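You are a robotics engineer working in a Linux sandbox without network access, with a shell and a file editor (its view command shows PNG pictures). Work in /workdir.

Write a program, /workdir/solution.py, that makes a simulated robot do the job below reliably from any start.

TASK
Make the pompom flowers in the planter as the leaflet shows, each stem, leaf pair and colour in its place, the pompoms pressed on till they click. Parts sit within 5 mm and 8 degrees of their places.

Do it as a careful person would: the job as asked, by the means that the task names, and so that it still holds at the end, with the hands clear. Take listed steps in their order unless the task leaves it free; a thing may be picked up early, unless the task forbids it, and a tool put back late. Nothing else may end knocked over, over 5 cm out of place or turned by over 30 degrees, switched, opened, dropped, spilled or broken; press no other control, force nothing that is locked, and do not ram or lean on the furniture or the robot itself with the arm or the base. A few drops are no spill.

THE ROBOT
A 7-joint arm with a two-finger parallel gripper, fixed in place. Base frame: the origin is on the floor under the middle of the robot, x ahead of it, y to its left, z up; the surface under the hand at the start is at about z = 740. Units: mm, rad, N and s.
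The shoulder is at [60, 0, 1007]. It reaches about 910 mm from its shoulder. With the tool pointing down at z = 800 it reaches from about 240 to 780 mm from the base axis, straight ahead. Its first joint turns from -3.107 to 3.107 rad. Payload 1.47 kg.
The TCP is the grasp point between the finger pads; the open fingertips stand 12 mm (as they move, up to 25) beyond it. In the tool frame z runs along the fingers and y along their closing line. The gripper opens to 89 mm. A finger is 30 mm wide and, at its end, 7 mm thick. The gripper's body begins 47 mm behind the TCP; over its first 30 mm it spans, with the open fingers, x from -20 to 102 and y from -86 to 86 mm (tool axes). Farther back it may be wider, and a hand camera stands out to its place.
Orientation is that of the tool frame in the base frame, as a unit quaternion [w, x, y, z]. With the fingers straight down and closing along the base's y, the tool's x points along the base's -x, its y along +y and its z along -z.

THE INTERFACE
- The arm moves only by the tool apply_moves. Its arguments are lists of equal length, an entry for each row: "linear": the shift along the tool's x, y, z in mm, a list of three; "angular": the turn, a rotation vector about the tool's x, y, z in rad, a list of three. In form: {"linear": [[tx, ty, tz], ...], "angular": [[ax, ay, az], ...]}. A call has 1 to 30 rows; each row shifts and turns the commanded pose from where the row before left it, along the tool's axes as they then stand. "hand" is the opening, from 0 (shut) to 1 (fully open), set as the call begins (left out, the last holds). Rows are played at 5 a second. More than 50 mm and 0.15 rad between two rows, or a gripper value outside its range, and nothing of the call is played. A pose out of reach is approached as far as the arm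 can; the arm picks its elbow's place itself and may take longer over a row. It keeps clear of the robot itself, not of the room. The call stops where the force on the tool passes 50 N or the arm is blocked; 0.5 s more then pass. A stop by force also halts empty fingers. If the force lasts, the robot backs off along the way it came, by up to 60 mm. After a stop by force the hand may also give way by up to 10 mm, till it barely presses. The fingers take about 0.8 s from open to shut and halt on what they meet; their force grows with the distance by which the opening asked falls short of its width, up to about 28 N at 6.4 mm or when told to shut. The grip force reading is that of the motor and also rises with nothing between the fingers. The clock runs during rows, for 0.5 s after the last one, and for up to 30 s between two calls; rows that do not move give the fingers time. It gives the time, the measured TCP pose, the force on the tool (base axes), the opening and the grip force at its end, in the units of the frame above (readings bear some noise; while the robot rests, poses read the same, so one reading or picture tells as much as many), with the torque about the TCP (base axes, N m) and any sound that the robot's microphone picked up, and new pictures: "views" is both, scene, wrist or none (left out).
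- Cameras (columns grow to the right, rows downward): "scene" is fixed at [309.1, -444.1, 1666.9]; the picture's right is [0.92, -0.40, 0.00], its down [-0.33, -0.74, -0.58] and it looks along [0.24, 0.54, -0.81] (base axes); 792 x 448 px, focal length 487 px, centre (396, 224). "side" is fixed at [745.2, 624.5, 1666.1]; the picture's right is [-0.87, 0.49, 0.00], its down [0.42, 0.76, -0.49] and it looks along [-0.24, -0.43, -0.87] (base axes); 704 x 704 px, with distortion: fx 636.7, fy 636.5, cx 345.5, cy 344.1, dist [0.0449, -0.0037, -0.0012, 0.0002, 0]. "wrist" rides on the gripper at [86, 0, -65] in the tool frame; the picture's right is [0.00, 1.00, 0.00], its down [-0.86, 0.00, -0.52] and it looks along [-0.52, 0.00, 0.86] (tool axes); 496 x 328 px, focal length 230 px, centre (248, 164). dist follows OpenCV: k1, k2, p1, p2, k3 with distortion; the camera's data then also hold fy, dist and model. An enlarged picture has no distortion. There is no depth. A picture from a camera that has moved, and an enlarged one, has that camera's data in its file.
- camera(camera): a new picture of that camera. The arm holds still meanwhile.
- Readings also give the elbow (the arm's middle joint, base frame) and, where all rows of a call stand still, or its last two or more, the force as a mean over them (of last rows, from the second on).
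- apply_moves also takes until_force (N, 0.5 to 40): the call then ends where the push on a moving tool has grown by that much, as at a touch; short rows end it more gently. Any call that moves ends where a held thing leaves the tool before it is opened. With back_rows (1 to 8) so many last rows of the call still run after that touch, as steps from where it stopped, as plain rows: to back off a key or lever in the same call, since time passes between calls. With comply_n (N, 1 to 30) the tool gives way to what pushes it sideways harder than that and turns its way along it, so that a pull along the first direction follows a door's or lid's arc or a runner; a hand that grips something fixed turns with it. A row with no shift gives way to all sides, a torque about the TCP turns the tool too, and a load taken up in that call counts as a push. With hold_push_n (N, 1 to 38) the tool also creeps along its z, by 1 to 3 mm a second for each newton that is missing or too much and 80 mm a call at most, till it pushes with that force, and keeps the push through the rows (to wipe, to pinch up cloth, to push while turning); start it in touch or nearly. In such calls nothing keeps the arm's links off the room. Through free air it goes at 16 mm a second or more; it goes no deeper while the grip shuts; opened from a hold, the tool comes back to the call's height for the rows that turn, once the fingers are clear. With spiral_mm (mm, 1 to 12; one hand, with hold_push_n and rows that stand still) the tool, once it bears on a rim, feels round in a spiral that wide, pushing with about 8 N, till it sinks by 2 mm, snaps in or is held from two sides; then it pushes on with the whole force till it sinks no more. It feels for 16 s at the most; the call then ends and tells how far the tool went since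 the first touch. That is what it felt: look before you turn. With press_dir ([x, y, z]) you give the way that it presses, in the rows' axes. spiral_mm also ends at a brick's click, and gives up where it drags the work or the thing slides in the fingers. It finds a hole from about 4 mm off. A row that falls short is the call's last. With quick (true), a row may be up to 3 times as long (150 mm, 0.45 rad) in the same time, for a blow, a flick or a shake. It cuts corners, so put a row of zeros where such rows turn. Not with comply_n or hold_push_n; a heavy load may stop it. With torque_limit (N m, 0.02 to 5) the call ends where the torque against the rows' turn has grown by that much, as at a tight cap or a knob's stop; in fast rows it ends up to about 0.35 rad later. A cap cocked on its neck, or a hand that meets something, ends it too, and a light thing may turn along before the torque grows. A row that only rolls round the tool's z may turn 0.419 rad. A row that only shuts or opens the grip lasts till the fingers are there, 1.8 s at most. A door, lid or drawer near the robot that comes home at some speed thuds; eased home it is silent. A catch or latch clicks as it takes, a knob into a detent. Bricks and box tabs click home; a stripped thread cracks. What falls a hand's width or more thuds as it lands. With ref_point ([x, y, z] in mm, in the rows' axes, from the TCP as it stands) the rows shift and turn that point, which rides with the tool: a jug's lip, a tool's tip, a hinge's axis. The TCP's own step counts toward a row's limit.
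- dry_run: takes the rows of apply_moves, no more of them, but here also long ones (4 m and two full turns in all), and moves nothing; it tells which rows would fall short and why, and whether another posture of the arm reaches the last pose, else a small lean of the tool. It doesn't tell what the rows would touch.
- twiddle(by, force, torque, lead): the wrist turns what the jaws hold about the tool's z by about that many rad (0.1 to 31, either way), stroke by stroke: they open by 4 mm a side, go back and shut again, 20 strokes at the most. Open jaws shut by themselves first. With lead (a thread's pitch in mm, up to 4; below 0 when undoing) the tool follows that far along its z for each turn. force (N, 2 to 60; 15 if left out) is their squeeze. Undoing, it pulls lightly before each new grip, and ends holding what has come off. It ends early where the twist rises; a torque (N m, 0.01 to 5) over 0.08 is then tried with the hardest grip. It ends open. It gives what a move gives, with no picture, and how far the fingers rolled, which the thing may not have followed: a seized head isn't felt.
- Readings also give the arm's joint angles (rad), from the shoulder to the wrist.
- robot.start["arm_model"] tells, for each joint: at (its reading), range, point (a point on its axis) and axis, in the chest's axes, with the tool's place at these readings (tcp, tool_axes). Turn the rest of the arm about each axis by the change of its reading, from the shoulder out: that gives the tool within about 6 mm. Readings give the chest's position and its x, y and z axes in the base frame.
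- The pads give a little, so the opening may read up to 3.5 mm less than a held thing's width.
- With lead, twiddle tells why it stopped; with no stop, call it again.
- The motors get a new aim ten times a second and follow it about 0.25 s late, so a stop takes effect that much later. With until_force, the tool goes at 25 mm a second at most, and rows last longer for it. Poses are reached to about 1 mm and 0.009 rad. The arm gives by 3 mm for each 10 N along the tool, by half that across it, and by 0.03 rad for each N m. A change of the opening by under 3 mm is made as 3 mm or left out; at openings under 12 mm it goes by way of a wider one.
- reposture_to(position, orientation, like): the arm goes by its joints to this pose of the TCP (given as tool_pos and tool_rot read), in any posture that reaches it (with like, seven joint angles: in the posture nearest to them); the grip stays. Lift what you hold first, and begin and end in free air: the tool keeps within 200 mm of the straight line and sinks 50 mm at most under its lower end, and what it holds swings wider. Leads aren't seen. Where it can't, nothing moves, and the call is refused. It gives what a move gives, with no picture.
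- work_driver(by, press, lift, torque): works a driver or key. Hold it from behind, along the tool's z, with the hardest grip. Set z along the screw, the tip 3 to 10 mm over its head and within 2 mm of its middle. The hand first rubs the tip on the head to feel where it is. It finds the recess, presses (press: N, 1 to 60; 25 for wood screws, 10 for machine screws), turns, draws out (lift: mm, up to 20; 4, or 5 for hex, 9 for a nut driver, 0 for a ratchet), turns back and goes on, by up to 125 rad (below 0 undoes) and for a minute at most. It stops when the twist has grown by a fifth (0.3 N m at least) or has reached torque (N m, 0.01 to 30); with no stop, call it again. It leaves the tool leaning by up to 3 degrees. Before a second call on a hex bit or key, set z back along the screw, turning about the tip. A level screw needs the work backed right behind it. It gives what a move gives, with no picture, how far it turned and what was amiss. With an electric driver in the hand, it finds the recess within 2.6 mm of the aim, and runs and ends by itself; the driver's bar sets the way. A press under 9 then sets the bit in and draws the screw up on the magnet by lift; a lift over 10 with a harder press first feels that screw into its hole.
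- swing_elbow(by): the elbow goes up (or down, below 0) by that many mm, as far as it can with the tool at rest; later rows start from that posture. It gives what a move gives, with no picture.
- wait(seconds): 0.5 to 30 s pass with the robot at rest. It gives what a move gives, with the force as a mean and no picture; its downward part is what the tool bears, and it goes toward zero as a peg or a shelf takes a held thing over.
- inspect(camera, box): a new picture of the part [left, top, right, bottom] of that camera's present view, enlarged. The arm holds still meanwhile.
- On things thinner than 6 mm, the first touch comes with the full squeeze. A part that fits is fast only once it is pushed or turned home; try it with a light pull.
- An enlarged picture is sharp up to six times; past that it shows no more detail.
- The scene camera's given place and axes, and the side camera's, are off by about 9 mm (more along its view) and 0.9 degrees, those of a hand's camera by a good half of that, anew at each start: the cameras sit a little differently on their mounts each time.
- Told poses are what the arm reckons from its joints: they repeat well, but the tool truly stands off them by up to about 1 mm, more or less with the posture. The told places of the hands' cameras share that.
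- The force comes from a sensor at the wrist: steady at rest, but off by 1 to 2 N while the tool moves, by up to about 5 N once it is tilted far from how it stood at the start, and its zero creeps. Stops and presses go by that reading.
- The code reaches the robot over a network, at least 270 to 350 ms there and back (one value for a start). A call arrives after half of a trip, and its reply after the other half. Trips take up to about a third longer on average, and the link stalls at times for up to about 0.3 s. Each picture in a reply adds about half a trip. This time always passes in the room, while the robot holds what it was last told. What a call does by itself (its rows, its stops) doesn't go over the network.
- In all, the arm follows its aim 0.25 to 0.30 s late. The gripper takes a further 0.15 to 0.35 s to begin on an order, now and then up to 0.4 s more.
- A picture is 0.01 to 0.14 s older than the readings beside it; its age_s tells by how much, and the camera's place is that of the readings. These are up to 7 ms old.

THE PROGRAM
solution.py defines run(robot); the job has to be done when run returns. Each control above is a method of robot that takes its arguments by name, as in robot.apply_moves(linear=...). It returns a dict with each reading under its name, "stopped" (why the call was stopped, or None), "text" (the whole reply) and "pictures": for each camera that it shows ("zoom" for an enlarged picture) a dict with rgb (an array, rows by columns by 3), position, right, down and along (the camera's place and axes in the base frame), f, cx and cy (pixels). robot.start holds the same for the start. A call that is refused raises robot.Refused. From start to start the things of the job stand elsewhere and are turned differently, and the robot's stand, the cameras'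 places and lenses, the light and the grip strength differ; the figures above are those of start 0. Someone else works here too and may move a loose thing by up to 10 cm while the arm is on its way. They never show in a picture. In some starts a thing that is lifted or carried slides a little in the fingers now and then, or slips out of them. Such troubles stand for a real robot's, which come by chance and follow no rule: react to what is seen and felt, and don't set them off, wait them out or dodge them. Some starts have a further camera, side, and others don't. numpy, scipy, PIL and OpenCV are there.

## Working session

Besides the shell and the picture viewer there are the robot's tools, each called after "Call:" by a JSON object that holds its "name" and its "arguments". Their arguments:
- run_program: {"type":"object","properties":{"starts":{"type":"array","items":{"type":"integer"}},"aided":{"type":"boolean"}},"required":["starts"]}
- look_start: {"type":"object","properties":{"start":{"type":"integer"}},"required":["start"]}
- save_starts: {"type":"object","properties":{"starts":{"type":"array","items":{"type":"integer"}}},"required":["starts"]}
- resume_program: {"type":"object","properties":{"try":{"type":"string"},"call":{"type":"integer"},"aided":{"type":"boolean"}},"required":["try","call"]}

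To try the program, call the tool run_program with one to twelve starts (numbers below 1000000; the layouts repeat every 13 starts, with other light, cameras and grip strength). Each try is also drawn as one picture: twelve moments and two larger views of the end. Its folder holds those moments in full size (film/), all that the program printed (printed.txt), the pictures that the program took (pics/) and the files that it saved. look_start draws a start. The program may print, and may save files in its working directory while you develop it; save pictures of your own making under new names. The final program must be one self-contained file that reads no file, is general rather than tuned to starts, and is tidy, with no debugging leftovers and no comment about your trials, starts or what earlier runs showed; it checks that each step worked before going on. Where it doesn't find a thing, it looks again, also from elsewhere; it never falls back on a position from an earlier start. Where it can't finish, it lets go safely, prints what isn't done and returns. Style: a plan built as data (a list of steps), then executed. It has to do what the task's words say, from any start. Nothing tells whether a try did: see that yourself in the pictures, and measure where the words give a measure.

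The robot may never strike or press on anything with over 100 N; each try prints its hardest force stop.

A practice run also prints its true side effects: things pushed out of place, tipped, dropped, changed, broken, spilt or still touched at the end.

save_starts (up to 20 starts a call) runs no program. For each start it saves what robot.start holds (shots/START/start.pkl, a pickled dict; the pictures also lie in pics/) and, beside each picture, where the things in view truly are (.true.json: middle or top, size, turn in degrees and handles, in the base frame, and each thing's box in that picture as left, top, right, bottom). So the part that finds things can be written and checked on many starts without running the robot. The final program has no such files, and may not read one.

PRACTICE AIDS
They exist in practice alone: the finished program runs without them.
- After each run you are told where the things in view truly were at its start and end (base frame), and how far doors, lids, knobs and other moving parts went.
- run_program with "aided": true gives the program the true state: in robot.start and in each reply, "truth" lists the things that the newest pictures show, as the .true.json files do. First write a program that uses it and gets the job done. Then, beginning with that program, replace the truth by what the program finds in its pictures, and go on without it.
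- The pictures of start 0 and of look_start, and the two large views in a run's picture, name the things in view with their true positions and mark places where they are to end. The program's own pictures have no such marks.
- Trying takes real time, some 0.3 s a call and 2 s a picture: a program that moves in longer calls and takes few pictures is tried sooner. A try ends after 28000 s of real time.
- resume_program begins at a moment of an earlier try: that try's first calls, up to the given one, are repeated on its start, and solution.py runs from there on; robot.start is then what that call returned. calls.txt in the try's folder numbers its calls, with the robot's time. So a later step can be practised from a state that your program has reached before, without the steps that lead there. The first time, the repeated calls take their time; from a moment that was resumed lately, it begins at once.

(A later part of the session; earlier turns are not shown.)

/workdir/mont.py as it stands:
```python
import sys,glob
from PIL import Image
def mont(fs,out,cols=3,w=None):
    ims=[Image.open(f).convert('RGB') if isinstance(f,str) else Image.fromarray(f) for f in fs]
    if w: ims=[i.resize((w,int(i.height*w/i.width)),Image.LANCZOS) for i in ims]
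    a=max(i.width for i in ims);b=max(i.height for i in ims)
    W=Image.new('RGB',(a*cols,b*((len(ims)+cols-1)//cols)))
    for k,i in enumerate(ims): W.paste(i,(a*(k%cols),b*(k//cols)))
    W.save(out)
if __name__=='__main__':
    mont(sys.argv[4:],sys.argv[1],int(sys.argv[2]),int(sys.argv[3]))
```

```bash
cd /workdir; cat src/p5_finding.py
```

```text
# ---------------------------------------------------------------- finding the large things

CELL = 5.0
CELLS = np.stack(np.meshgrid(np.arange(150, 1150, CELL), np.arange(-950, 950, CELL), [0], indexing="ij"), -1)[:, :, 0]
ON_THE_TABLE = np.array([1, 1, 1e-3, 1e-5, 1e-5, 0.01]) * 15     # trust: a shift and a turn about z


def top_down(sights, z):
    """For each sight, its mask as seen on the cells at a height, and the weight to give it."""
    cells = CELLS + z * UP
    values = np.array([sample(mask, view.project(cells)) for view, mask in sights])
    return values, np.array([view.shows(cells) * view.scale(cells) ** 2 for view, _ in sights])


def mean_map(sights, z):
    values, weights = top_down(sights, z)
    return ((values * weights).sum(0) + 0.005) / (weights.sum(0) + 0.01)


def best_rectangle(chart, half, yaws, z, back=np.inf):
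    """Where on the chart a rectangle stands out most from the strip round it, and by how much.
    The strip is left out beyond back along the rectangle's x."""
    span = np.ceil((np.hypot(*half) + 20) / CELL) * CELL
    offsets = np.stack(np.meshgrid(*[np.arange(-span, span + 1, CELL)] * 2, [0], indexing="ij"), -1)[:, :, 0]
    within_reach = (CELLS[..., 0] > 300) & (norm(CELLS) < 1050)
    best = (-np.inf, None)
    for yaw in yaws:
        R = turn(yaw * UP)
        gap = Solid(pose(R), (*half, 1e3)).distance(offsets)
        inside, strip = gap < -3, (gap > 4) & (gap < 20) & (offsets @ R[:, 0] < back)
        pattern = inside / inside.sum() - strip / strip.sum()
        scores = cv2.filter2D(chart.astype(np.float32), -1, pattern.astype(np.float32)) * within_reach
        cell = np.unravel_index(scores.argmax(), scores.shape)
        best = max(best, (scores[cell], pose(R, CELLS[cell] + z * UP)), key=lambda b: b[0])
    return best


def fit_large(kind, sights, T, reach=14.0):
    return fit_shape(sights, kind.pieces, T, reach, ON_THE_TABLE, spacing=6, band=2)


def find_planter(views, palette):
    sights = [(view, palette.white(view)) for view in views]
    top = TABLE + PLANTER_HEIGHT
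    score, T = best_rectangle(mean_map(sights, top), (155, 41), np.arange(0, 180, 3) * DEG, top)
    return fit_large(PLANTER, sights, T).pose if score > 0.4 else None


def peg_contrast(board, view, wood):
    """How much lighter than round about the picture is where the board has its pegs."""
    ring = heading(np.arange(12) * 30 * DEG)
    contrasts = [0.0]
    for x, y in PEGS[board.kind.name]:
        spots = apply(board.pose, np.vstack([3.5 * ring + 13 * UP, 16 * ring + 6 * UP]) + [x, y, 0])
        pixels = view.project(spots)
        wooden = sample(wood, pixels) > 0.5
        if view.shows(spots).all() and wooden[:12].mean() > 0.7 and wooden[12:].mean() > 0.4:
            light = np.log(sample(view.smooth, pixels).mean(-1) + 4)
            contrasts.append(np.clip(np.median(light[:12]) - np.median(light[12:][wooden[12:]]), -0.05, 0.3))
    return np.mean(contrasts)


def spot_boards(views, palette):
    """The poses of the wooden boards, each up to a half turn."""
    sights = [(view, (1 + palette.wood(view) - palette.table(view)) / 2) for view in views]
    chart, poses = mean_map(sights, TABLE + 6), []
    for _ in BOARDS:
        score, T = best_rectangle(chart, (105, 145), np.arange(0, 180, 3) * DEG, TABLE)
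        if score > 0.45:
            poses.append(T)
            chart[Thing(BOARDS[0], T).distance(CELLS + TABLE * UP) < 5] = 0.2
    return poses


def make_out_board(views, palette, T):
    """Which board lies at about T, and which way round: its pegs tell, in the first view."""
    sights = [(view, palette.wood(view)) for view in views]
    T = fit_large(BOARDS[0], sights, T).pose
    choices = [Thing(kind, T @ pose(turn(yaw * UP))) for kind in BOARDS for yaw in (0, np.pi)]
    return max(choices, key=lambda board: peg_contrast(board, *sights[0]))


def chart_table(views, palette):
    """The cells that some picture shows as bare table."""
    values, weights = top_down([(view, palette.table(view)) for view in views], TABLE)
    bare = ndimage.binary_opening(((values > 0.9) & (weights > 0)).any(0), iterations=2)
    labels, _ = ndimage.label(bare)
    return bare & (np.bincount(labels.ravel())[labels] > 400)


def find_leaflet(views, palette, bare):
    chart = np.where(bare, 0, mean_map([(view, palette.white(view)) for view in views], TABLE))
    score, T = best_rectangle(chart, (60, 210), np.arange(-60, 61, 2) * DEG, TABLE, back=30)
    return [Thing(LEAFLET, T @ pose(p=[-60, 0, 0]))] if score > 0.45 else []


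def find_walls(bare):
    """Walls are taken to stand along the table's far edge and its two ends."""
    middle, size, angle = cv2.minAreaRect(CELLS[bare][:, :2].astype(np.float32))
    walls = []
    for k in range(4):
        R = turn((angle + 90 * k) * DEG * UP)
        if R[0, 0] > -0.7:
            walls.append(Solid(pose(R, np.r_[middle, TABLE] + (size[k % 2] / 2 + 200) * R[:, 0]), (200, 2000, 2000)))
    return walls


# ---------------------------------------------------------------- the planter's holes

def find_hole(view, palette, place, reach):
    """The pixel of the middle of the dark hole nearest to a place on the planter, or None."""
    scale, pixel = view.scale(place), view.project(place)
    span = (reach + 2 * HOLE_RADIUS) * scale
    fine = max(1.0, 5 / scale)
    offsets = np.stack(np.meshgrid(*[np.arange(-span, span, 1 / fine)] * 2), -1)
    light = sample(view.rgb.mean(-1).astype(np.float32), pixel + offsets)
    dark = (light < 0.62 * np.percentile(light, 70)) & (sample(palette.green(view), pixel + offsets) < 0.5)
    labels, count = ndimage.label(ndimage.binary_fill_holes(ndimage.binary_opening(dark, iterations=2)))
    area = np.pi * (HOLE_RADIUS * scale * fine) ** 2 * -view.ray(pixel)[2]
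    found = []
    for label in range(1, count + 1):
        blob = labels == label
        if 0.55 * area < blob.sum() < 1.5 * area and blob[1:-1, 1:-1].sum() == blob.sum():
            middle = offsets[blob].mean(0)
            if norm(offsets[blob] - middle).max() < 1.35 * HOLE_RADIUS * scale:
                found.append(pixel + middle)
    found = [spot for spot in found if view.shows(view.at_height(spot, place[2]), 0.9 * HOLE_RADIUS * scale)]
    return min(found, key=lambda spot: norm(spot - pixel), default=None)


def hole_rim(planter, hole):
    """Where a hole (-2 to 2) turns dark, just under its chamfer."""
    return apply(planter, [HOLE_PITCH * hole, 0, -0.8])


def calibrate(views, palette, planter):
    """The camera's true pose in its told one and the planter's pose, from the holes in the views."""
    seen = [(view, hole, find_hole(view, palette, hole_rim(planter, hole), 20))
            for view in views for hole in range(-2, 3)]
    seen = [sighting for sighting in seen if sighting[2] is not None]
    if len(seen) < 14:
        raise Trouble("too few of the planter's holes are seen")

    def poses(x):
        return pose(turn(x[3:6]), x[:3]), nudged(planter, np.r_[x[6:9], 0, 0, x[9]])

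    def misses(x):
        correction, place = poses(x)
        rows = [x[:9] / [40, 40, 80, 0.06, 0.06, 0.06, 100, 100, 2.5]]
        for view, hole, pixel in seen:
            rim, true = hole_rim(place, hole), replace(view, pose=view.told @ correction)
            rows.append((true.project(rim) - pixel) / true.scale(rim))
        return np.concatenate(rows)

    sizes = [1, 1, 1, 0.005, 0.005, 0.005, 1, 1, 1, 0.01]
    result = least_squares(misses, np.zeros(10), x_scale=sizes, loss="soft_l1", f_scale=0.3)
    if np.median(np.abs(result.fun)) > 0.5:
        raise Trouble("the planter's holes don't agree between the pictures")
    return poses(result.x)


# ---------------------------------------------------------------- finding pompoms


def refit(part, views, palette, reach, trust, **options):
    """Fits a part's outline to the views, beginning at its pose. A pompom's outline is fuzzy and
    shows no turn."""
    if part.kind in POMPOMS:
        sights = [(view, palette.vivid(view)) for view in views]
        return fit_shape(sights, part.kind.pieces, part.pose, reach, (*trust[:3], 1e-5, 1e-5, 1e-5), 2.5, 1.2, **options)
    return fit_shape([(view, palette.green(view)) for view in views], part.kind.pieces, part.pose, reach, trust, **options)


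def disc(view, centre, radius):
    return view.blot(np.array([[*centre, radius]])) > 0


def spot_pompoms(view, palette, height):
    """Kind and rough middle of each pompom in one picture, were it at about that height."""
    vivid = palette.vivid(view)
    if view.blind is not None:
        vivid = vivid * (view.blind < 0.5)
    whole = ndimage.binary_fill_holes(ndimage.binary_closing(np.pad(vivid, 3), iterations=2))[3:-3, 3:-3]
    depth = ndimage.distance_transform_edt(np.pad(whole, 1))[1:-1, 1:-1]
    spots = []
    while depth.max() > 3:
        pixel = np.array(np.unravel_index(depth.argmax(), depth.shape)[::-1])
        radius, middle = depth.max(), view.at_height(pixel, height)
        cv2.circle(depth, tuple(int(v) for v in pixel), int(1.5 * radius), 0, -1)
        if 0.6 < radius / view.scale(middle) / POMPOM_RADIUS < 1.7:
            face = disc(view, middle, 0.8 * radius / view.scale(middle)) & (vivid > 0)
            if face.any():
                spots.append((palette.pompom_of(view.rgb[face].mean(0)), middle, radius))
    return spots


def find_pompoms(views, palette, height, blockers):
    """The pompoms that at least two of the views show, as if they stood upright."""
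    spots = [(view, *spot) for view in views for spot in spot_pompoms(view, palette, height)]
    found = []
    for kind in POMPOMS:
        rays = [(view.place, unit(middle - view.place)) for view, seen, middle, _ in spots if seen is kind]
        fits = []
        for (a, along_a), (b, along_b) in combinations(rays, 2):
            (s, t), *_ = np.linalg.lstsq(np.array([along_a, -along_b]).T, b - a, rcond=None)
            ends = np.array([a + s * along_a, b + t * along_b])
            if norm(ends[0] - ends[1]) < 14 and TABLE + 8 < ends[0, 2] < SKY:
                guess = Thing(kind, pose(p=ends.mean(0) - kind.middle))
                fits.append(refit(guess, views, palette, 8, (20, 20, 20, 1, 1, 1), blockers=blockers))
        best = max(fits, key=lambda fit: fit.share, default=None)
        if best and best.share > 0.55:
            found.append(Thing(kind, best.pose))
    return found


def find_socket(view, palette, centre):
    """The way a pompom's socket points, if the picture shows its wooden bead; and the bead's area."""
    scale = view.scale(centre)
    red, blue = np.moveaxis(palette.tint(cv2.GaussianBlur(view.smooth, (0, 0), 0.35 * scale)), -1, 0)
    bead = disc(view, centre, POMPOM_RADIUS - 1.7) & (red > 0.05) & (red < 0.65) & (blue > -0.55) & (blue < 0.08)
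    labels, count = ndimage.label(ndimage.binary_closing(bead, iterations=int(scale) + 1))
    if not count:
        return None, 0.0
    blob = ndimage.binary_fill_holes(labels == 1 + np.bincount(labels.ravel())[1:].argmax())
    ray = view.ray(np.argwhere(blob).mean(0)[::-1])
    nearest = view.place + ray * ((centre - view.place) @ ray) - centre
    return unit(nearest - ray * np.sqrt(max(0, 19.5 ** 2 - nearest @ nearest))), blob.sum() / scale ** 2


# ---------------------------------------------------------------- finding stems and leaves

VOXEL = 3.0


def carve(sights, middle, radius):
    """The points round middle that are green in every sight."""
    span = np.arange(-radius, radius, VOXEL)
    points = grid(middle[0] + span, middle[1] + span, np.arange(TABLE + 1.5, SKY - 30, VOXEL), 0)[:, :3]
    for view, mask in sights:
        points = points[sample(mask, view.project(points)) > 0.3]
        points = points[view.shows(points)]
    return points


def longest_run(cloud, random):
    """The ends of the straight stretch that holds most of the cloud, and which points it holds."""
    best = np.zeros(len(cloud), bool)
    for a, b in cloud[random.integers(len(cloud), size=(150, 2))]:
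        if 15 < norm(b - a) < 160:
            along = (cloud - a) @ unit(b - a)
            near = norm(cloud - a - np.outer(along, unit(b - a))) < 9
            order = np.sort(along[near])
            breaks = order[:-1][np.diff(order) > 9] + 1
            held = near & (np.searchsorted(breaks, along) == np.searchsorted(breaks, 0))
            best = held if held.sum() > best.sum() else best
    if best.sum() < 3:
        return cloud[:2], np.ones(len(cloud), bool)
    middle = cloud[best].mean(0)
    axis = np.linalg.svd(cloud[best] - middle, full_matrices=False)[2][0]
    along = (cloud[best] - middle) @ (axis := axis * np.sign(axis[2] + 1e-9))
    return middle + np.outer([along.min(), along.max()], axis), best


def guesses(ends):
    """Kinds and poses of the green parts that might stretch between two ends, the lower one first."""
    axis, length = unit(ends[1] - ends[0]), norm(ends[1] - ends[0])
    if axis[2] > 0.9:
        kinds = [kind for kind in STEMS if ends[1, 2] - kind.length * axis[2] > TABLE - 8][-1:]
        return [(kind, pose(swing(UP, axis), ends[1] - (kind.length + 2) * axis)) for kind in kinds]
    found = [(kind, pose(swing(UP, way), ends.mean(0) - kind.length / 2 * way))
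             for kind in STEMS if -14 < kind.length - length < 22 for way in (axis, -axis)]
    if 28 < length < 110:
        across = unit(np.cross(UP, axis))
        slides = [0] if 52 < length < 76 else [length / 2 - 32, 32 - length / 2]
        for slide, roll in product(slides, np.arange(0, 360, 45) * DEG):
            R = np.array([axis, across, np.cross(axis, across)]).T @ turn(roll * X)
            found.append((LEAF, pose(R, ends.mean(0) + slide * axis - R @ LEAF.middle)))
    return found


def find_greens(views, palette, middle, radius, known, blockers):
    """The stems and leaf pairs round middle, other than the known ones."""
    sights = [(view, palette.green(view)) for view in views]
    cloud, random, found = carve(sights, middle, radius), np.random.default_rng(0), []
    for thing in known:
        cloud = cloud[thing.distance(cloud) > 7]
    while len(cloud) > 25:
        ends, held = longest_run(cloud, random)
        if held.sum() < 25:
            break
        rough = [(kind, fit_shape(sights, kind.pieces, T, spacing=3, band=0.8, rounds=6))
                 for kind, T in guesses(ends)]
        rough.sort(key=lambda guess: -guess[1].share)
        fits = [(kind, fit_shape(sights, kind.pieces, fit.pose, 2.5, blockers=blockers)) for kind, fit in rough[:2]]
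        kind, fit = max(fits, key=lambda guess: guess[1].share, default=(None, None))
        if fit and fit.share > 0.55:
            thing = Thing(kind, fit.pose)
            near = thing.distance(cloud) < 7
            if (near & held).sum() > 15:
                found.append(thing)
                held = near
        cloud = cloud[~held]
    return found
```

```bash
cd /workdir; cat src/p6_scene.py src/p7_planning.py
```

```text
# ---------------------------------------------------------------- keeping track of the table

TABLE_TOP = block((1500, 1500, 100), [600, 0, TABLE - 100])
UP_TO_THE_SKY = block((1500, 1500, 100), [600, 0, SKY - 115])


class Scene:
    """What stands where, as last seen."""

    def __init__(self):
        self.planter = None     # its pose
        self.boards, self.leaflet, self.walls = [], [], []
        self.bare = None        # the cells that are bare table
        self.loose = []
        self.planted = {}       # step: the pose of its part in the planter's frame
        self.stale = True       # things may be anywhere

    def planted_part(self, step):
        return Thing(step.kind, self.planter @ self.planted[step])

    def planted_parts(self):
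        return [self.planted_part(step) for step in self.planted]

    def large(self):
        """The solids that may hide a part."""
        things = self.leaflet + ([] if self.planter is None else [Thing(PLANTER, self.planter)])
        rails = [board.solids[1] for board in self.boards if board.kind is BOARDS[0]]
        return rails + [solid for thing in things for solid in thing.solids]

    def supports(self):
        return [TABLE_TOP] + [board.solids[0] for board in self.boards]

    def standing(self, without=None):
        """Every solid that stands on the supports, but for one part's."""
        parts = [part for part in self.loose + self.planted_parts() if part is not without]
        pegs = [solid for board in self.boards for solid in board.solids[-2 * len(PEGS[board.kind.name]):]]
        return self.walls + self.large() + pegs + [solid for part in parts for solid in part.solids]

    def solids(self):
        return self.supports() + self.standing() + [UP_TO_THE_SKY] * self.stale

    def free_spots(self, near):
        """A few places of bare table with room round them, the best first."""
        spots = (CELLS + TABLE * UP)[ndimage.binary_erosion(self.bare, iterations=10)][::3]
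        solids = self.standing() + self.supports()[1:]
        room = np.min([solid.distance(spots + 10 * UP) for solid in solids], axis=0)
        cost = (np.maximum(0, 150 - room) / 50) ** 2 + ((norm(spots - [60, 0, TABLE]) - 480) / 90) ** 2
        cost += norm(spots - near) / 400 + 100 * (room < 50)
        chosen = []
        while len(chosen) < 5 and cost.min() < 100:
            chosen.append(spots[cost.argmin()])
            cost[norm(spots - chosen[-1]) < 70] = np.inf
        return chosen


class Finder:
    """Looks over the table and keeps the scene up to date."""

    # Where the camera goes along y for a survey, and which side of the hand it is on.
    STATIONS = ((110, -1), (-390, -1), (-170, 1), (330, 1), (560, 1), (-600, -1))

    def __init__(self, eye, scene):
        self.eye, self.arm, self.scene = eye, eye.arm, scene
        self.palette = None
        self.surveys = 0

    def from_the_sky(self, point, radius, directions):
        """A close-up taken with the whole hand higher than anything on the table."""
        height = max(SKY + 100 - point[2], 3 * radius, 160)
        places = point + directions * height / directions[:, 2:]
        blockers = [solid for solid in self.scene.large() if solid.distance(point) > 0.9 * min(radius, 30)]
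        return self.eye.look(point, radius, places, blockers, self.scene.solids() + [UP_TO_THE_SKY])

    def all_round(self, point, radius):
        """Up to three close-ups from well-spread directions."""
        directions, views, used = from_above(np.arange(0, 360, 30) * DEG, np.array([50, 63, 78]) * DEG), [], []
        while len(views) < 3:
            choice = directions
            if len(views) == 2:
                aside = np.abs(directions @ unit(np.cross(*used))) > 0.35
                choice = directions[aside] if aside.any() else directions
            view = self.from_the_sky(point, radius, choice) or self.from_the_sky(point, radius, directions)
            if view is None:
                break
            views.append(view)
            used.append(unit(view.place - point))
            directions = directions[angle_between(directions, used[-1]) > 32 * DEG]
        return views

    def sweep(self):
        """Wide pictures of the whole table; each sweep takes them from other places."""
        scene, views = self.scene, []
        x = (520, 430, 580)[self.surveys % 3]
        self.surveys += 1
        for y, side in self.STATIONS:
            target = pose(hand_down(side * np.pi / 2), [x, y - 86 * side, SKY + 110])
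            postures, good = self.arm.kinematics.inverse(target)
            if good[0] and self.arm.gaps(target, postures)[0] > 50:
                self.arm.travel(target)
                views.append(self.eye.picture())
            if len(views) == 4 and not scene.walls:
                self.palette = Palette(views)
                self.chart(views)
        return views

    def chart(self, views):
        scene = self.scene
        scene.bare = chart_table(views, self.palette)
        scene.walls = find_walls(scene.bare)
        scene.leaflet = find_leaflet(views, self.palette, scene.bare) or scene.leaflet

    def calibrate(self, planter):
        """Finds how the camera truly sits on the hand, and gives the planter's exact pose."""
        views = []
        for way, elevation in ((0, 88), (90, 55), (135, 48), (180, 55), (270, 55), (0, 55)):
            ways = azimuth(planter[:3, 0]) + (way + np.array([-20, 0, 20])) * DEG
            places = planter[:3, 3] + from_above(ways, elevation * DEG) * 260 / np.sin(elevation * DEG)
            target = self.eye.viewpoint(planter[:3, 3], 90, places, self.scene.large(), None)
            if target is not None:
                self.arm.travel(target)
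                views.append(self.eye.close_up([hole_rim(planter, -2), hole_rim(planter, 2)], 30))
        self.eye.correction, planter = calibrate(views, self.palette, planter)
        return planter

    def survey(self):
        """Finds everything anew."""
        scene = self.scene
        scene.stale = True
        views = self.sweep()
        planter = find_planter(views, self.palette)
        if planter is None:
            raise Trouble("the planter isn't seen")
        if scene.planter is None:
            planter = self.calibrate(planter)
            views = [replace(view, pose=view.told @ self.eye.correction) for view in views]
        # The row counts from the robot's left, and keeps its sense if the planter is moved.
        sense = -Y if scene.planter is None else scene.planter[:3, 0]
        scene.planter = planter @ pose(turn(np.pi * UP * (planter[:3, 0] @ sense < 0)))
        self.chart(views)
        scene.boards = []
        for T in spot_boards(views, self.palette):
            top = self.from_the_sky(T[:3, 3], 120, from_above(np.arange(0, 360, 45) * DEG, [75 * DEG, 88 * DEG]))
            scene.boards.append(make_out_board([top] * (top is not None) + views, self.palette, T))
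        self.take_stock(views)
        scene.stale = False

    def on_the_table(self, view, point):
        scene = self.scene
        return (point[0] > 170 and not view.hidden(point[None], scene.walls)[0]
                and not any(view.hidden(point[None] + 4 * UP, thing.solids)[0] for thing in scene.leaflet))

    def take_stock(self, views):
        """Notes the loose parts that the wide views show, and looks closely at every green one."""
        scene = self.scene
        scene.loose = []
        for kind in set(POMPOMS) - {step.kind for step in scene.planted}:
            spots = [(radius * -view.ray(view.project(middle))[2], middle) for view in views
                     for seen, middle, radius in spot_pompoms(view, self.palette, TABLE + 24)
                     if seen is kind and self.on_the_table(view, middle)]
            if spots:
                scene.loose.append(Thing(kind, pose(p=max(spots, key=lambda spot: spot[0])[1] - kind.middle)))
        tried = []
        while len(tried) < 14:
            spots = [spot for view in views for spot in self.green_spots(view)
                     if all(norm(spot - other) > 30 for other in tried)]
            if not spots:
                break
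            tried.append(min(spots, key=lambda spot: norm(spot - self.arm.pose[:3, 3])))
            self.examine(np.mean([spot for spot in spots if norm(spot - tried[-1]) < 75], 0) + 55 * UP, 125)

    def green_spots(self, view):
        """Places on the table of green patches that no known part accounts for."""
        parts = self.scene.loose + self.scene.planted_parts()
        known = view.blot(np.vstack([NO_LOAD] + [carried(part.pose, part.kind.balls + [0, 0, 0, 7]) for part in parts]))
        labels, count = ndimage.label((self.palette.green(view) > 0) & (known + view.blind == 0))
        spots = []
        for label in range(1, count + 1):
            points = view.at_height(np.argwhere(labels == label)[:, ::-1], TABLE + 15)
            foot = points[norm(points - view.place).argmin()]
            if len(points) > 90 * view.scale(foot) ** 2 > 15 and self.on_the_table(view, foot):
                spots.append(foot)
        return spots

    def examine(self, point, radius):
        """Looks closely at what lies round a point and notes it. Gives the parts and the views."""
        scene, views = self.scene, self.all_round(point, radius)
        if len(views) < 2:
            return [], views

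        def covered(part):
            corners = Solid(part.pose @ pose(p=part.kind.middle), np.ptp(part.kind.points, axis=0) / 2, 3).corners
            return np.abs(corners - point)[:, :2].max() < radius + 20 and all(v.shows(corners).all() for v in views)

        blockers = scene.large()
        found = find_greens(views, self.palette, point, radius + 20, scene.planted_parts(), blockers)
        found += find_pompoms(views, self.palette, point[2], blockers)
        planted = {step.kind for step in scene.planted if step.kind in POMPOMS}
        found = [part for part in found if covered(part) and part.kind not in planted]

        def superseded(old):
            return covered(old) or any(norm(old.centre - new.centre) < 15 or old.kind is new.kind in POMPOMS
                                       for new in found)

        scene.loose = [old for old in scene.loose if not superseded(old)] + found
        return found, views

    def locate(self, kind, doubtful):
        """A loose part of that kind, freshly and closely seen."""
        scene = self.scene
        for _ in range(4):
            if scene.stale:
                self.survey()
            known = [part for part in scene.loose if part.kind is kind]
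            if known:
                guess = min(known, key=self.handiness)
                found, views = self.examine(guess.centre, kind.radius + (30 if kind in STEMS else 40))
                found = [part for part in found if part.kind is kind]
                if found:
                    part = min(found, key=lambda part: norm(part.centre - guess.centre))
                    if kind in POMPOMS:
                        self.orient(part, views, doubtful)
                    return part
            scene.stale = True
        raise Trouble(f"no {kind.name} is found")

    def handiness(self, part):
        """Lower for a part that stands upright, near the robot and near the hand."""
        return 150 * min(part.tilt, 1) + norm(part.centre) / 3 + norm(part.centre - self.arm.pose[:3, 3])

    def orient(self, pompom, views, doubtful):
        """Turns the pompom's pose to where its socket is seen. One that has rolled off its board,
        or is doubtful, is also looked at from low down; a socket that is never seen is underneath."""
        scene, centre = self.scene, pompom.centre
        sightings = [find_socket(view, self.palette, centre) for view in views]
        on_board = any(board.solids[0].distance(centre) < POMPOM_RADIUS + 3 for board in scene.boards)
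        ways = list(azimuth(views[-1].place - centre) + np.arange(0, 360, 60) * DEG) * (doubtful or not on_board)
        blockers = scene.standing(without=pompom)
        while ways and max(area for _, area in sightings) < 70:
            socket, area = max(sightings, key=lambda sighting: sighting[1])
            way = min(ways, key=lambda way: abs(wrap(way - azimuth(socket)))) if area > 8 else ways[0]
            ways.remove(way)
            for elevation in (17, 25):
                directions = from_above(way + np.array([-20, 0, 20]) * DEG, elevation * DEG)
                places = np.vstack([centre + distance * directions for distance in (190, 260, 330)])
                if view := self.eye.look(centre, 27, places, blockers):
                    sightings.append(find_socket(view, self.palette, centre))
                    break
        seen = [socket * area ** 2 for socket, area in sightings if area > 15]
        if seen:
            R = swing(-UP, np.sum(seen, axis=0))
            pompom.pose = pose(R, centre - R @ pompom.kind.middle)


# ---------------------------------------------------------------- choosing grips

@dataclass
class Grip:
    hold: np.ndarray    # the part's pose in the tool frame
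    width: float
    cost: float
    firm: bool = True   # good enough to mount the part with
    opening: float = 0.0    # with which the fingers come and go


def pinches(contact, closing, width, angles, depths, offsets, cost, firm=True):
    """Grips that close along an axis through a point of a part. The fingers come from the part's z
    (or y, if that is the axis), turned about the axis by an angle; the point lies depth behind
    their tips and offset beside their middle."""
    straight = -UP if abs(closing[2]) < 0.5 else Y
    grips = []
    for angle, depth, offset in product(angles, depths, offsets):
        z = turn(angle * DEG * closing) @ straight
        R = np.array([np.cross(closing, z), closing, z]).T
        tool = pose(R, contact - R @ [offset, 0, fingertip(width) - depth])
        grips.append(Grip(inv(tool), width, cost(depth, offset), firm))
    return grips


@cache
def grips_of(kind):
    all_round, grips = range(-180, 180, 15), []
    if kind in STEMS:
        for closing, down in product(heading(np.arange(0, 360, 20) * DEG), (24, 37, 50)):
            if kind.length - down > kind.shoulder + 19:
                grips += pinches((kind.length - down) * UP, closing, 8.0, (-60, -45, -30, -20, -10, 0, 10, 20, 30, 45, 60),
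                                 (17, 9, 2), (0,), lambda depth, _: (17 - depth) / 10 + (50 - down) / 50)
                grips += pinches((kind.length - down) * UP, closing, 8.0, (-60, -45, 45, 60),
                                 (6, 3), (-11, 11), lambda depth, _: (20 - depth) / 10)
    elif kind is LEAF:
        for side in (1, -1):
            grips += pinches(7 * UP, side * Y, 16.8, all_round, (5, 3, 1), (-7, 0, 7),
                             lambda depth, offset: (5 - depth) / 4 + 0.5 * (offset == 0))
            grips += pinches(20.5 * UP, side * X, 67.3, all_round, (14, 9, 5), (-7, 0, 7),
                             lambda depth, offset: 1 + (14 - depth) / 12 + abs(offset) / 14, firm=False)
            grips += pinches(7 * UP, side * UP, 14.0, (-15, 0, 15, 165, 180, 195), (6, 3), (0,),
                             lambda depth, _: 1 + (6 - depth) / 4, firm=False)
    else:
        for closing in heading(np.arange(0, 360, 15) * DEG):
            grips += pinches(kind.middle, closing, 40.5, all_round, (17, 13, 9, 6), (0,),
                             lambda depth, _: (17 - depth) / 12)
    return grips


def awkwardness(tools):
    """A cost for leaning the hand; infinite where it leans too far."""
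    lean = np.arctan2(tools[..., 2, 0], -tools[..., 2, 2])
    roll = np.abs(tools[..., 2, 1])
    fine = (lean > -47 * DEG) & (lean < 66 * DEG) & (roll < 0.35)
    return np.where(fine, (lean / np.where(lean > 0, 0.8, 0.6)) ** 2 + (roll / 0.15) ** 2, np.inf)


def restlessness(kind, R):
    """A cost for laying a part on the table with these axes: low if it will stand upright, higher
    if it will lie so that it can be stood up next."""
    tilt = np.arccos(np.clip(R[..., 2, 2], -1, 1))
    if kind in STEMS:
        return 4 * np.abs(tilt - np.pi / 2)
    if kind is LEAF:
        on_its_side = (np.abs(R[..., 2, 0]) < 0.25) & (tilt < 105 * DEG)
        return np.where(tilt < 25 * DEG, (tilt / 0.25) ** 2, np.where(on_its_side, 9, 12 + 2 * tilt))
    return np.where(tilt < 20 * DEG, (tilt / 0.25) ** 2, 7 + 3 * np.maximum(tilt, 1.4))


class Planner:
    """Finds grips that let the hand both take a part and bring it to where it is wanted."""

    def __init__(self, arm, scene):
        self.arm, self.scene = arm, scene

    def crowding(self, tools, width, opening, rise, without=None):
        """A cost for coming straight down by rise to each of the tool poses and working the fingers
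        there; infinite where the arm doesn't reach or something is in the way."""
        arm, costs = self.arm, np.full(len(tools), np.inf)
        standing = self.scene.standing(without)
        balls = np.vstack([finger_balls(width), finger_balls((width + opening) / 2), hand_balls(opening)])
        index = np.flatnonzero(clearance(tools, balls, self.scene.supports(), 3) > 1.2)
        gaps = np.full(len(index), 8.0)
        for height in np.linspace(0, rise, 4):
            if len(index):
                gaps = np.minimum(gaps, clearance(shifted(tools[index], height * UP), balls, standing, 8))
                index, gaps = index[gaps > 1.2], gaps[gaps > 1.2]
        if len(index):
            postures, good = arm.kinematics.inverse(tools[index])
            good &= arm.kinematics.inverse(shifted(tools[index], rise * UP), postures)[1]
            good &= arm.forearm_gaps(postures, standing + [TABLE_TOP]) > 10
            costs[index[good]] = (3 * (1 - gaps / 8) ** 2 + 0.05 * postures[:, 6] ** 2)[good]
        return costs

    def picks(self, part, grips, rise, without):
        """The grips with which the hand can take the part where it lies, with what that costs."""
        own = [Solid(solid.pose, solid.half, solid.radius) for solid in part.kind.solids]
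        found = []
        for width in {grip.width for grip in grips}:
            group = [grip for grip in grips if grip.width == width]
            holds = inv(np.array([grip.hold for grip in group]))
            costs = awkwardness(part.pose @ holds) + [grip.cost for grip in group]
            index = np.flatnonzero(np.isfinite(costs))
            if len(index):
                index = index[clearance(holds[index], body_balls(width), own, 3) > 1]
            if not len(index):
                continue
            spares = np.array([17.0, 9.0])
            options = [self.crowding(part.pose @ holds[index], width, width + spare, rise, without) for spare in spares]
            options[1] += 1
            for i, spare, cost in zip(index, spares[np.argmin(options, axis=0)], np.min(options, axis=0)):
                if np.isfinite(cost):
                    found.append(replace(group[i], cost=costs[i] + cost, opening=width + spare))
        return found

    def best_place(self, grip, tools, costs, rise):
        """Of the tool poses for letting go, the cheapest that the hand can take, and its cost."""
        costs = costs + awkwardness(tools)
        order, best = np.argsort(costs)[:np.isfinite(costs).sum()], (np.inf, None)
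        for batch in np.array_split(order, len(order) // 60 + 1):
            if not len(batch) or costs[batch[0]] + 0.3 >= best[0]:
                break
            totals = costs[batch] + self.crowding(tools[batch], grip.width, grip.width + 14, rise)
            best = min(best, (totals.min(), tools[batch[totals.argmin()]]), key=lambda b: b[0])
        return best

    def choose(self, picks, places, rise):
        """The pick that, with the best of the places it allows, costs least. None if there is none."""
        bounds = []
        for grip in picks:
            tools, costs = places(grip)
            bounds.append(grip.cost + (costs + awkwardness(tools)).min())
        best = (np.inf, None)
        for tries, i in enumerate(np.argsort(bounds)):
            if bounds[i] + 0.5 >= best[0] or tries > (25 if best[1] else 120):
                break
            cost = picks[i].cost + self.best_place(picks[i], *places(picks[i]), rise)[0]
            best = min(best, (cost, picks[i]), key=lambda b: b[0])
        return best[1]

    def table_places(self, kind, near):
        """A function that gives, for a grip, tool poses that lay the part on free table, and their costs."""
        spots = np.array(self.scene.free_spots(near)).reshape(-1, 3)
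        if not len(spots):
            raise Trouble("no free place on the table")
        leant = hand_down(0, np.outer(np.arange(-45, 61, 7.5) * -DEG, Y))
        spins = pose(turn(np.outer(np.arange(0, 360, 30) * DEG, UP)), spots[:, None]).reshape(-1, 4, 4)
        spot_costs = np.repeat(0.25 * np.arange(len(spots)), 12)

        def places(grip):
            axes = leant @ grip.hold[:3, :3]
            origins = -axes @ kind.middle * [1, 1, 0] - (axes[:, 2] @ kind.points.T).min(1)[:, None] * UP
            tools = pose(axes, origins) @ inv(grip.hold)
            balls = hand_balls(grip.width)
            lift = np.maximum(0, 1.5 - (apply(tools, balls[:, :3])[..., 2] - balls[:, 3]).min(1))
            costs = restlessness(kind, axes) + np.where(lift < 12, lift / 2, np.inf)
            tools = shifted(tools, lift[:, None] * UP)
            return (spins[:, None] @ tools).reshape(-1, 4, 4), (spot_costs[:, None] + costs).ravel()

        return places
```

```bash
cd /workdir; cat lib.py dev_common.py dev_exp2.py; cat t11.py; ls runs; cat shots/0/pics/*wrist*.true.json | head -60; nproc; free -g
```

```text
import pickle,glob,sys,time
from mont import mont
for _f in sorted(glob.glob('/workdir/src/p*.py')): exec(compile(open(_f).read(),_f,'exec'))
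np.set_printoptions(precision=2,suppress=True,linewidth=170)
def load(run):
    D=pickle.load(open(run+'/data.pkl','rb'))
    D['views']=[(tag,View(**{k:x for k,x in v.items() if k in('rgb','told','f','centre','pose')}),t,p,q) for tag,v,t,p,q in D['views']]
    import os
    if os.path.exists(run+'/C.pkl'):
        D['C']=pickle.load(open(run+'/C.pkl','rb'))
        for v in D['views']: v[1].pose=v[1].told@D['C']
    return D
RUNS=sorted(glob.glob('runs/009_start*'))+['runs/008_start9']
def draw(v,T,pieces,k=2,col=(255,0,0),im=None):
    if im is None: im=cv2.resize(v.rgb,None,fx=k,fy=k,interpolation=cv2.INTER_CUBIC)
    p,n=outline(v,T,pieces,0.8)
    for u in (v.project(apply(T,p))+.5)*k-.5: cv2.circle(im,tuple(int(round(a)) for a in u),1,col,-1)
    return im
def blinded(v,p,opening=89):
    b=hand_balls(opening);b=b[b[:,2]>-50]+[0,0,0,2.5];v.blind=v.blot(carried(p,b));return v

import pickle, time as _time
def things(r,name):
    t=r['truth']
    t=t['things'] if isinstance(t,dict) else t
    return [x for x in t if x['name']==name]
def truth_solids(T):
    S=[Solid(pose(p=[600,0,640]),(1500,1500,100)),Solid(pose(p=[1090,0,900]),(100,1500,1000))]
    for t in T:
        R=turn(UP*t['yaw']*DEG);c=np.array(t['centre']);h=np.array(t['size'])/2
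        if t['name']=='flower leaflet': continue
        S.append(Solid(pose(R,c),h+(5 if t['tilt'] else 0)))
    S.append(Solid(pose(turn([0,35*DEG,0]),[910,0,850]),(30,420,190)))
    return S
TRUTH=[{'name': 'wooden planter', 'centre': [526.0, 86.0, 765.0], 'size': [310.0, 82.0, 50.0], 'yaw': 122.0, 'tilt': 0, 'foot_top_z': [740.0, 790.0]}, {'name': 'medium stem', 'centre': [562.0, 318.0, 807.0], 'size': [10.0, 10.0, 122.0], 'yaw': -94.0, 'tilt': 0, 'foot_top_z': [746.0, 868.0]}, {'name': 'leaf pair', 'centre': [743.0, 449.0, 756.0], 'size': [68.0, 17.0, 21.0], 'yaw': 7.0, 'tilt': 0, 'foot_top_z': [746.0, 767.0]}, {'name': 'long stem', 'centre': [729.0, 307.0, 823.0], 'size': [10.0, 10.0, 155.0], 'yaw': -94.0, 'tilt': 0, 'foot_top_z': [746.0, 901.0]}, {'name': 'leaf pair', 'centre': [692.0, 344.0, 756.0], 'size': [68.0, 17.0, 21.0], 'yaw': -2.0, 'tilt': 0, 'foot_top_z': [746.0, 767.0]}, {'name': 'short stem', 'centre': [674.0, 310.0, 790.0], 'size': [10.0, 10.0, 89.0], 'yaw': -94.0, 'tilt': 0, 'foot_top_z': [746.0, 835.0]}, {'name': 'long stem', 'centre': [506.0, 322.0, 823.0], 'size': [10.0, 10.0, 155.0], 'yaw': -94.0, 'tilt': 0, 'foot_top_z': [746.0, 901.0]}, {'name': 'leaf pair', 'centre': [665.0, 450.0, 756.0], 'size': [68.0, 17.0, 21.0], 'yaw': -125.0, 'tilt': 0, 'foot_top_z': [746.0, 767.0]}, {'name': 'medium stem', 'centre': [618.0, 314.0, 807.0], 'size': [10.0, 10.0, 122.0], 'yaw': -94.0, 'tilt': 0, 'foot_top_z': [746.0, 868.0]}, {'name': 'leaf pair', 'centre': [532.0, 475.0, 756.0], 'size': [68.0, 17.0, 21.0], 'yaw': 65.0, 'tilt': 0, 'foot_top_z': [746.0, 767.0]}, {'name': 'pompom head', 'centre': [628.0, -302.0, 766.0], 'size': [42.0, 42.0, 41.0], 'yaw': -179.0, 'tilt': 0, 'foot_top_z': [746.0, 787.0]}, {'name': 'pompom head', 'centre': [493.0, -206.0, 766.0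], 'size': [42.0, 42.0, 41.0], 'yaw': -6.0, 'tilt': 0, 'foot_top_z': [746.0, 787.0]}, {'name': 'pompom head', 'centre': [570.0, -257.0, 766.0], 'size': [42.0, 42.0, 41.0], 'yaw': 18.0, 'tilt': 0, 'foot_top_z': [746.0, 787.0]}, {'name': 'pompom head', 'centre': [663.0, -205.0, 766.0], 'size': [42.0, 42.0, 41.0], 'yaw': 95.0, 'tilt': 0, 'foot_top_z': [746.0, 787.0]}, {'name': 'pompom head', 'centre': [707.0, -302.0, 766.0], 'size': [42.0, 42.0, 41.0], 'yaw': -151.0, 'tilt': 0, 'foot_top_z': [746.0, 787.0]}, {'name': 'stem board', 'centre': [622.0, 374.0, 754.0], 'size': [210.0, 290.0, 28.0], 'yaw': -94.0, 'tilt': 0, 'foot_top_z': [740.0, 768.0]}, {'name': 'pompom board', 'centre': [575.0, -264.0, 750.0], 'size': [210.0, 290.0, 20.0], 'yaw': -60.0, 'tilt': 0, 'foot_top_z': [740.0, 760.0]}]
def run(robot):
    T=pickle.load(open('/workdir/runs/009_start0/data.pkl','rb'))['truth'] if 0 else TRUTH
    S=[truth_solids(T)]
    arm=Arm(robot,lambda:S[0]);eye=Eye(arm)
    out=open('log.txt','w')
    def say(tag):
        r=arm.reply;print(tag,np.round(arm.pose[:3,3],1),'F',np.round(arm.force,1),'op',arm.opening,r.get('gripper_force'),(r['stopped'] or '')[:30],'|',[l for l in r['text'].split('\n') if 'ound' in l or 'click' in l or 'heard' in l],file=out,flush=True)
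    def truth(name):
        r=robot.camera(camera='scene');print([(t['centre'],t['yaw'],t['tilt']) for t in things(r,name)],file=out)
    P=[t for t in T if t['name']=='wooden planter'][0];pc=np.array(P['centre'])+[0,0,25];ax=heading(P['yaw']*DEG)
    def ease(own,target):
        for hgt,g in ((8,1),(5,.6),(2,.5)):
            e=target+UP*hgt-apply(arm.pose,own);arm.shift(e*[g,g,1])
    def stem(xy,top,k,L):
        arm.jaws(40)
        R=hand_down(0)
        arm.travel(pose(R,[*xy,top+45]))
        arm.line(pose(R,[*xy,top-20]));arm.line(pose(R,[*xy,top-30]));arm.jaws(0);say('grip')
        own=apply(inv(arm.pose),[*xy,746])
        arm.shift(UP*140)
        h=pc+ax*62*k
        arm.line(pose(R,[h[0],h[1],790+L-30+60]))
        arm.line(pose(R,[h[0],h[1],790+L-30+30]))
        eye.close_up([h,apply(arm.pose,own)],20)
        ease(own,h);say('over')
        arm.shift(-UP*30,2,until_force=6);say('in');print('depth',790-apply(arm.pose,own)[2],file=out)
        arm.jaws(40);arm.shift(UP*70)
        return h
    h1=pc+ax*124
    h2=pc+ax*62
    S[0]=truth_solids([t for t in T if t['centre'][:2] not in ([562,318],[506,322])])+[Solid(pose(p=[*h[:2],850]),(0,0,70),5) for h in (h1,h2)]
    def leaf(xy,yaw,h,top,sh):
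        R=hand_down(yaw*DEG);arm.jaws(45)
        arm.travel(pose(R,[*xy,820]));arm.line(pose(R,[*xy,780]));arm.line(pose(R,[*xy,773]));arm.jaws(0);say('leafgrip')
        own=apply(inv(arm.pose),[*xy,746]);arm.shift(UP*60)
        eye.close_up(apply(arm.pose,own),45)
        R=hand_down(-23*DEG)
        arm.travel(pose(R,[h[0],h[1],top+27+45]));eye.close_up([apply(arm.pose,own),[h[0],h[1],top]],40)
        ease(own,np.r_[h[:2],top])
        for i in range(6):
            arm.shift(-UP*7,2,until_force=4);say('slide')
        arm.jaws(45);say('open');truth('leaf pair');arm.shift(UP*100);eye.close_up([h[0],h[1],sh],60)
    def pompom(xy,h,top,bypress):
        R=hand_down(0);arm.jaws(70)
        arm.travel(pose(R,[*xy,830]));arm.line(pose(R,[*xy,780]));arm.line(pose(R,[*xy,772.5]))
        for o in (48,44,41,38,35,0): arm.jaws(o);say('pomgrip')
        own=apply(inv(arm.pose),[*xy,746]);arm.shift(UP*60);eye.close_up(apply(arm.pose,own)-20*UP,45)
        R=hand_down(32*DEG)
        arm.travel(pose(R,[h[0],h[1],top+27+45]));eye.close_up([apply(arm.pose,own),[h[0],h[1],top]],40)
        ease(own,np.r_[h[:2],top]);say('over')
        arm.shift(-UP*20,1,until_force=3);say('touch')
        if bypress:
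            arm.jaws(70);arm.shift(UP*60);truth('pompom head');arm.jaws(0);arm.line(pose(R,[h[0],h[1],top+41+25+3]));arm.shift(-UP*20,1,until_force=3);say('touch')
        for i in range(12):
            arm.shift(-UP*1.5);say('press')
            if arm.force[2]>38:break
        arm.shift(UP*arm.force[2]*.3);say('back')
        if not bypress: arm.shift(UP*3);say('pull');arm.jaws(70)
        arm.shift(UP*70);truth('pompom head');eye.close_up([h[0],h[1],top],60)
    pompom((493,-206),h2,921,False)
    pompom((570,-257),h1,888,True)
exec(open('lib.py').read())
ims=[]
for r in RUNS:
    D=load(r);V=[blinded(v,p) for tag,v,t,p,q in D['views'] if tag=='survey'];pal=Palette(V)
    tr={t['name']:t for t in D['truth']}
    t0=time.time()
    for v in V: v.pose=v.told
    P=find_planter(V,pal);e0=P[:3,3]-tr['wooden planter']['centre']
    PV=[v for tag,v,t,p,q in D['views'] if tag=='planter']
    for v in PV: v.pose=v.told
    C,P=calibrate(PV,pal,P)
    for tag,v,*_ in D['views']: v.pose=v.told@C
    o='%s raw%s P%s %.1f'%(r[-3:],e0[:2].round(0),(P[:3,3]-tr['wooden planter']['centre']-[0,0,25]).round(1),wrap(azimuth(P[:3,0])-tr['wooden planter']['yaw']*DEG,np.pi)/DEG)
    B=find_boards(V,pal)
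    for b in B: t=tr[b.kind.name];o+=' %s%s %.1f'%(b.kind.name[0],(b.pose[:2,3]-t['centre'][:2]).round(1),wrap(azimuth(b.pose[:3,0])-t['yaw']*DEG)/DEG)
    bare=chart_table(V,pal);L=find_leaflet(V,pal,bare);W=find_walls(bare)
    o+=' L'+''.join('%s %.0f'%(l.pose[:2,3].round(0),azimuth(l.pose[:3,0])/DEG) for l in L)
    print(o,[int(w.distance(np.array([600,0,800.]))) for w in W],'%.1fs'%(time.time()-t0))
    pickle.dump(C,open(r+'/C.pkl','wb'))
    if r[-1] in '049':
        ims.append(cv2.resize(np.dstack([bare*255]*3).astype(np.uint8),(496,328)))
        for v in V[1::2]:
            im=v.rgb.copy();im[v.blind>0]//=2
            for s in [s for t in B+L for s in t.solids]:
                c=v.project(s.corners).astype(np.int32);cv2.polylines(im,[cv2.convexHull(c)],True,(255,0,0))
            ims.append(im)
mont(ims,'v/a.png',3)
002_start0
003_start0
004_start1
004_start22
004_start4
004_start7
005_start8
005_start9
006_start9
007_start9
008_start9
009_start0
009_start1
009_start11
009_start18
009_start2
009_start20
009_start29
009_start4
009_start6
009_start8
010_start0
011_start0
012_start0
013_start0
014_start0
015_start0
{"time_s": 0.0, "things": [{"name": "wooden planter", "centre": [526.0, 86.0, 765.0], "size": [310.0, 82.0, 50.0], "yaw": 122.0, "tilt": 0, "foot_top_z": [740.0, 790.0], "box": [28, 84, 198, 215]}, {"name": "medium stem", "centre": [562.0, 318.0, 807.0], "size": [10.0, 10.0, 122.0], "yaw": -94.0, "tilt": 0, "foot_top_z": [746.0, 868.0], "box": [245, 170, 251, 213]}, {"name": "leaf pair", "centre": [743.0, 449.0, 756.0], "size": [68.0, 17.0, 21.0], "yaw": 7.0, "tilt": 0, "foot_top_z": [746.0, 767.0], "box": [303, 230, 312, 251]}, {"name": "long stem", "centre": [729.0, 307.0, 823.0], "size": [10.0, 10.0, 155.0], "yaw": -94.0, "tilt": 0, "foot_top_z":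 [746.0, 901.0], "box": [240, 237, 246, 302]}, {"name": "leaf pair", "centre": [692.0, 344.0, 756.0], "size": [68.0, 17.0, 21.0], "yaw": -2.0, "tilt": 0, "foot_top_z": [746.0, 767.0], "box": [257, 212, 266, 236]}, {"name": "short stem", "centre": [674.0, 310.0, 790.0], "size": [10.0, 10.0, 89.0], "yaw": -94.0, "tilt": 0, "foot_top_z": [746.0, 835.0], "box": [242, 217, 247, 247]}, {"name": "long stem", "centre": [506.0, 322.0, 823.0], "size": [10.0, 10.0, 155.0], "yaw": -94.0, "tilt": 0, "foot_top_z": [746.0, 901.0], "box": [247, 141, 254, 197]}, {"name": "leaf pair", "centre": [665.0, 450.0, 756.0], "size": [68.0, 17.0, 21.0], "yaw": -125.0, "tilt": 0, "foot_top_z": [746.0, 767.0], "box": [302, 205, 327, 222]}, {"name": "medium stem", "centre": [618.0, 314.0, 807.0], "size": [10.0, 10.0, 122.0], "yaw": -94.0, "tilt": 0, "foot_top_z": [746.0, 868.0], "box": [243, 196, 249, 240]}, {"name": "leaf pair", "centre": [532.0, 475.0, 756.0], "size": [68.0, 17.0, 21.0], "yaw": 65.0, "tilt": 0, "foot_top_z": [746.0, 767.0], "box": [323, 147, 356, 165]}, {"name": "pompom head", "centre": [628.0, -302.0, 766.0], "size": [42.0, 42.0, 41.0], "yaw": -179.0, "tilt": 0, "foot_top_z": [746.0, 787.0]}, {"name": "pompom head", "centre": [493.0, -206.0, 766.0], "size": [42.0, 42.0, 41.0], "yaw": -6.0, "tilt": 0, "foot_top_z": [746.0, 787.0]}, {"name": "pompom head", "centre": [570.0, -257.0, 766.0], "size": [42.0, 42.0, 41.0], "yaw": 18.0, "tilt": 0, "foot_top_z": [746.0, 787.0]}, {"name": "pompom head", "centre": [663.0, -205.0, 766.0], "size": [42.0, 42.0, 41.0], "yaw": 95.0, "tilt": 0, "foot_top_z": [746.0, 787.0], "box": [0, 206, 8, 223]}, {"name": "pompom head", "centre": [707.0, -302.0, 766.0], "size": [42.0, 42.0, 41.0], "yaw": -151.0, "tilt": 0, "foot_top_z": [746.0, 787.0]}, {"name":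 "stem board", "centre": [622.0, 374.0, 754.0], "size": [210.0, 290.0, 28.0], "yaw": -94.0, "tilt": 0, "foot_top_z": [740.0, 768.0], "box": [224, 118, 349, 243]}]}2
               total        used        free      shared  buff/cache   available
Mem:               3           0           3           0           0           3
Swap:              0           0           0
```

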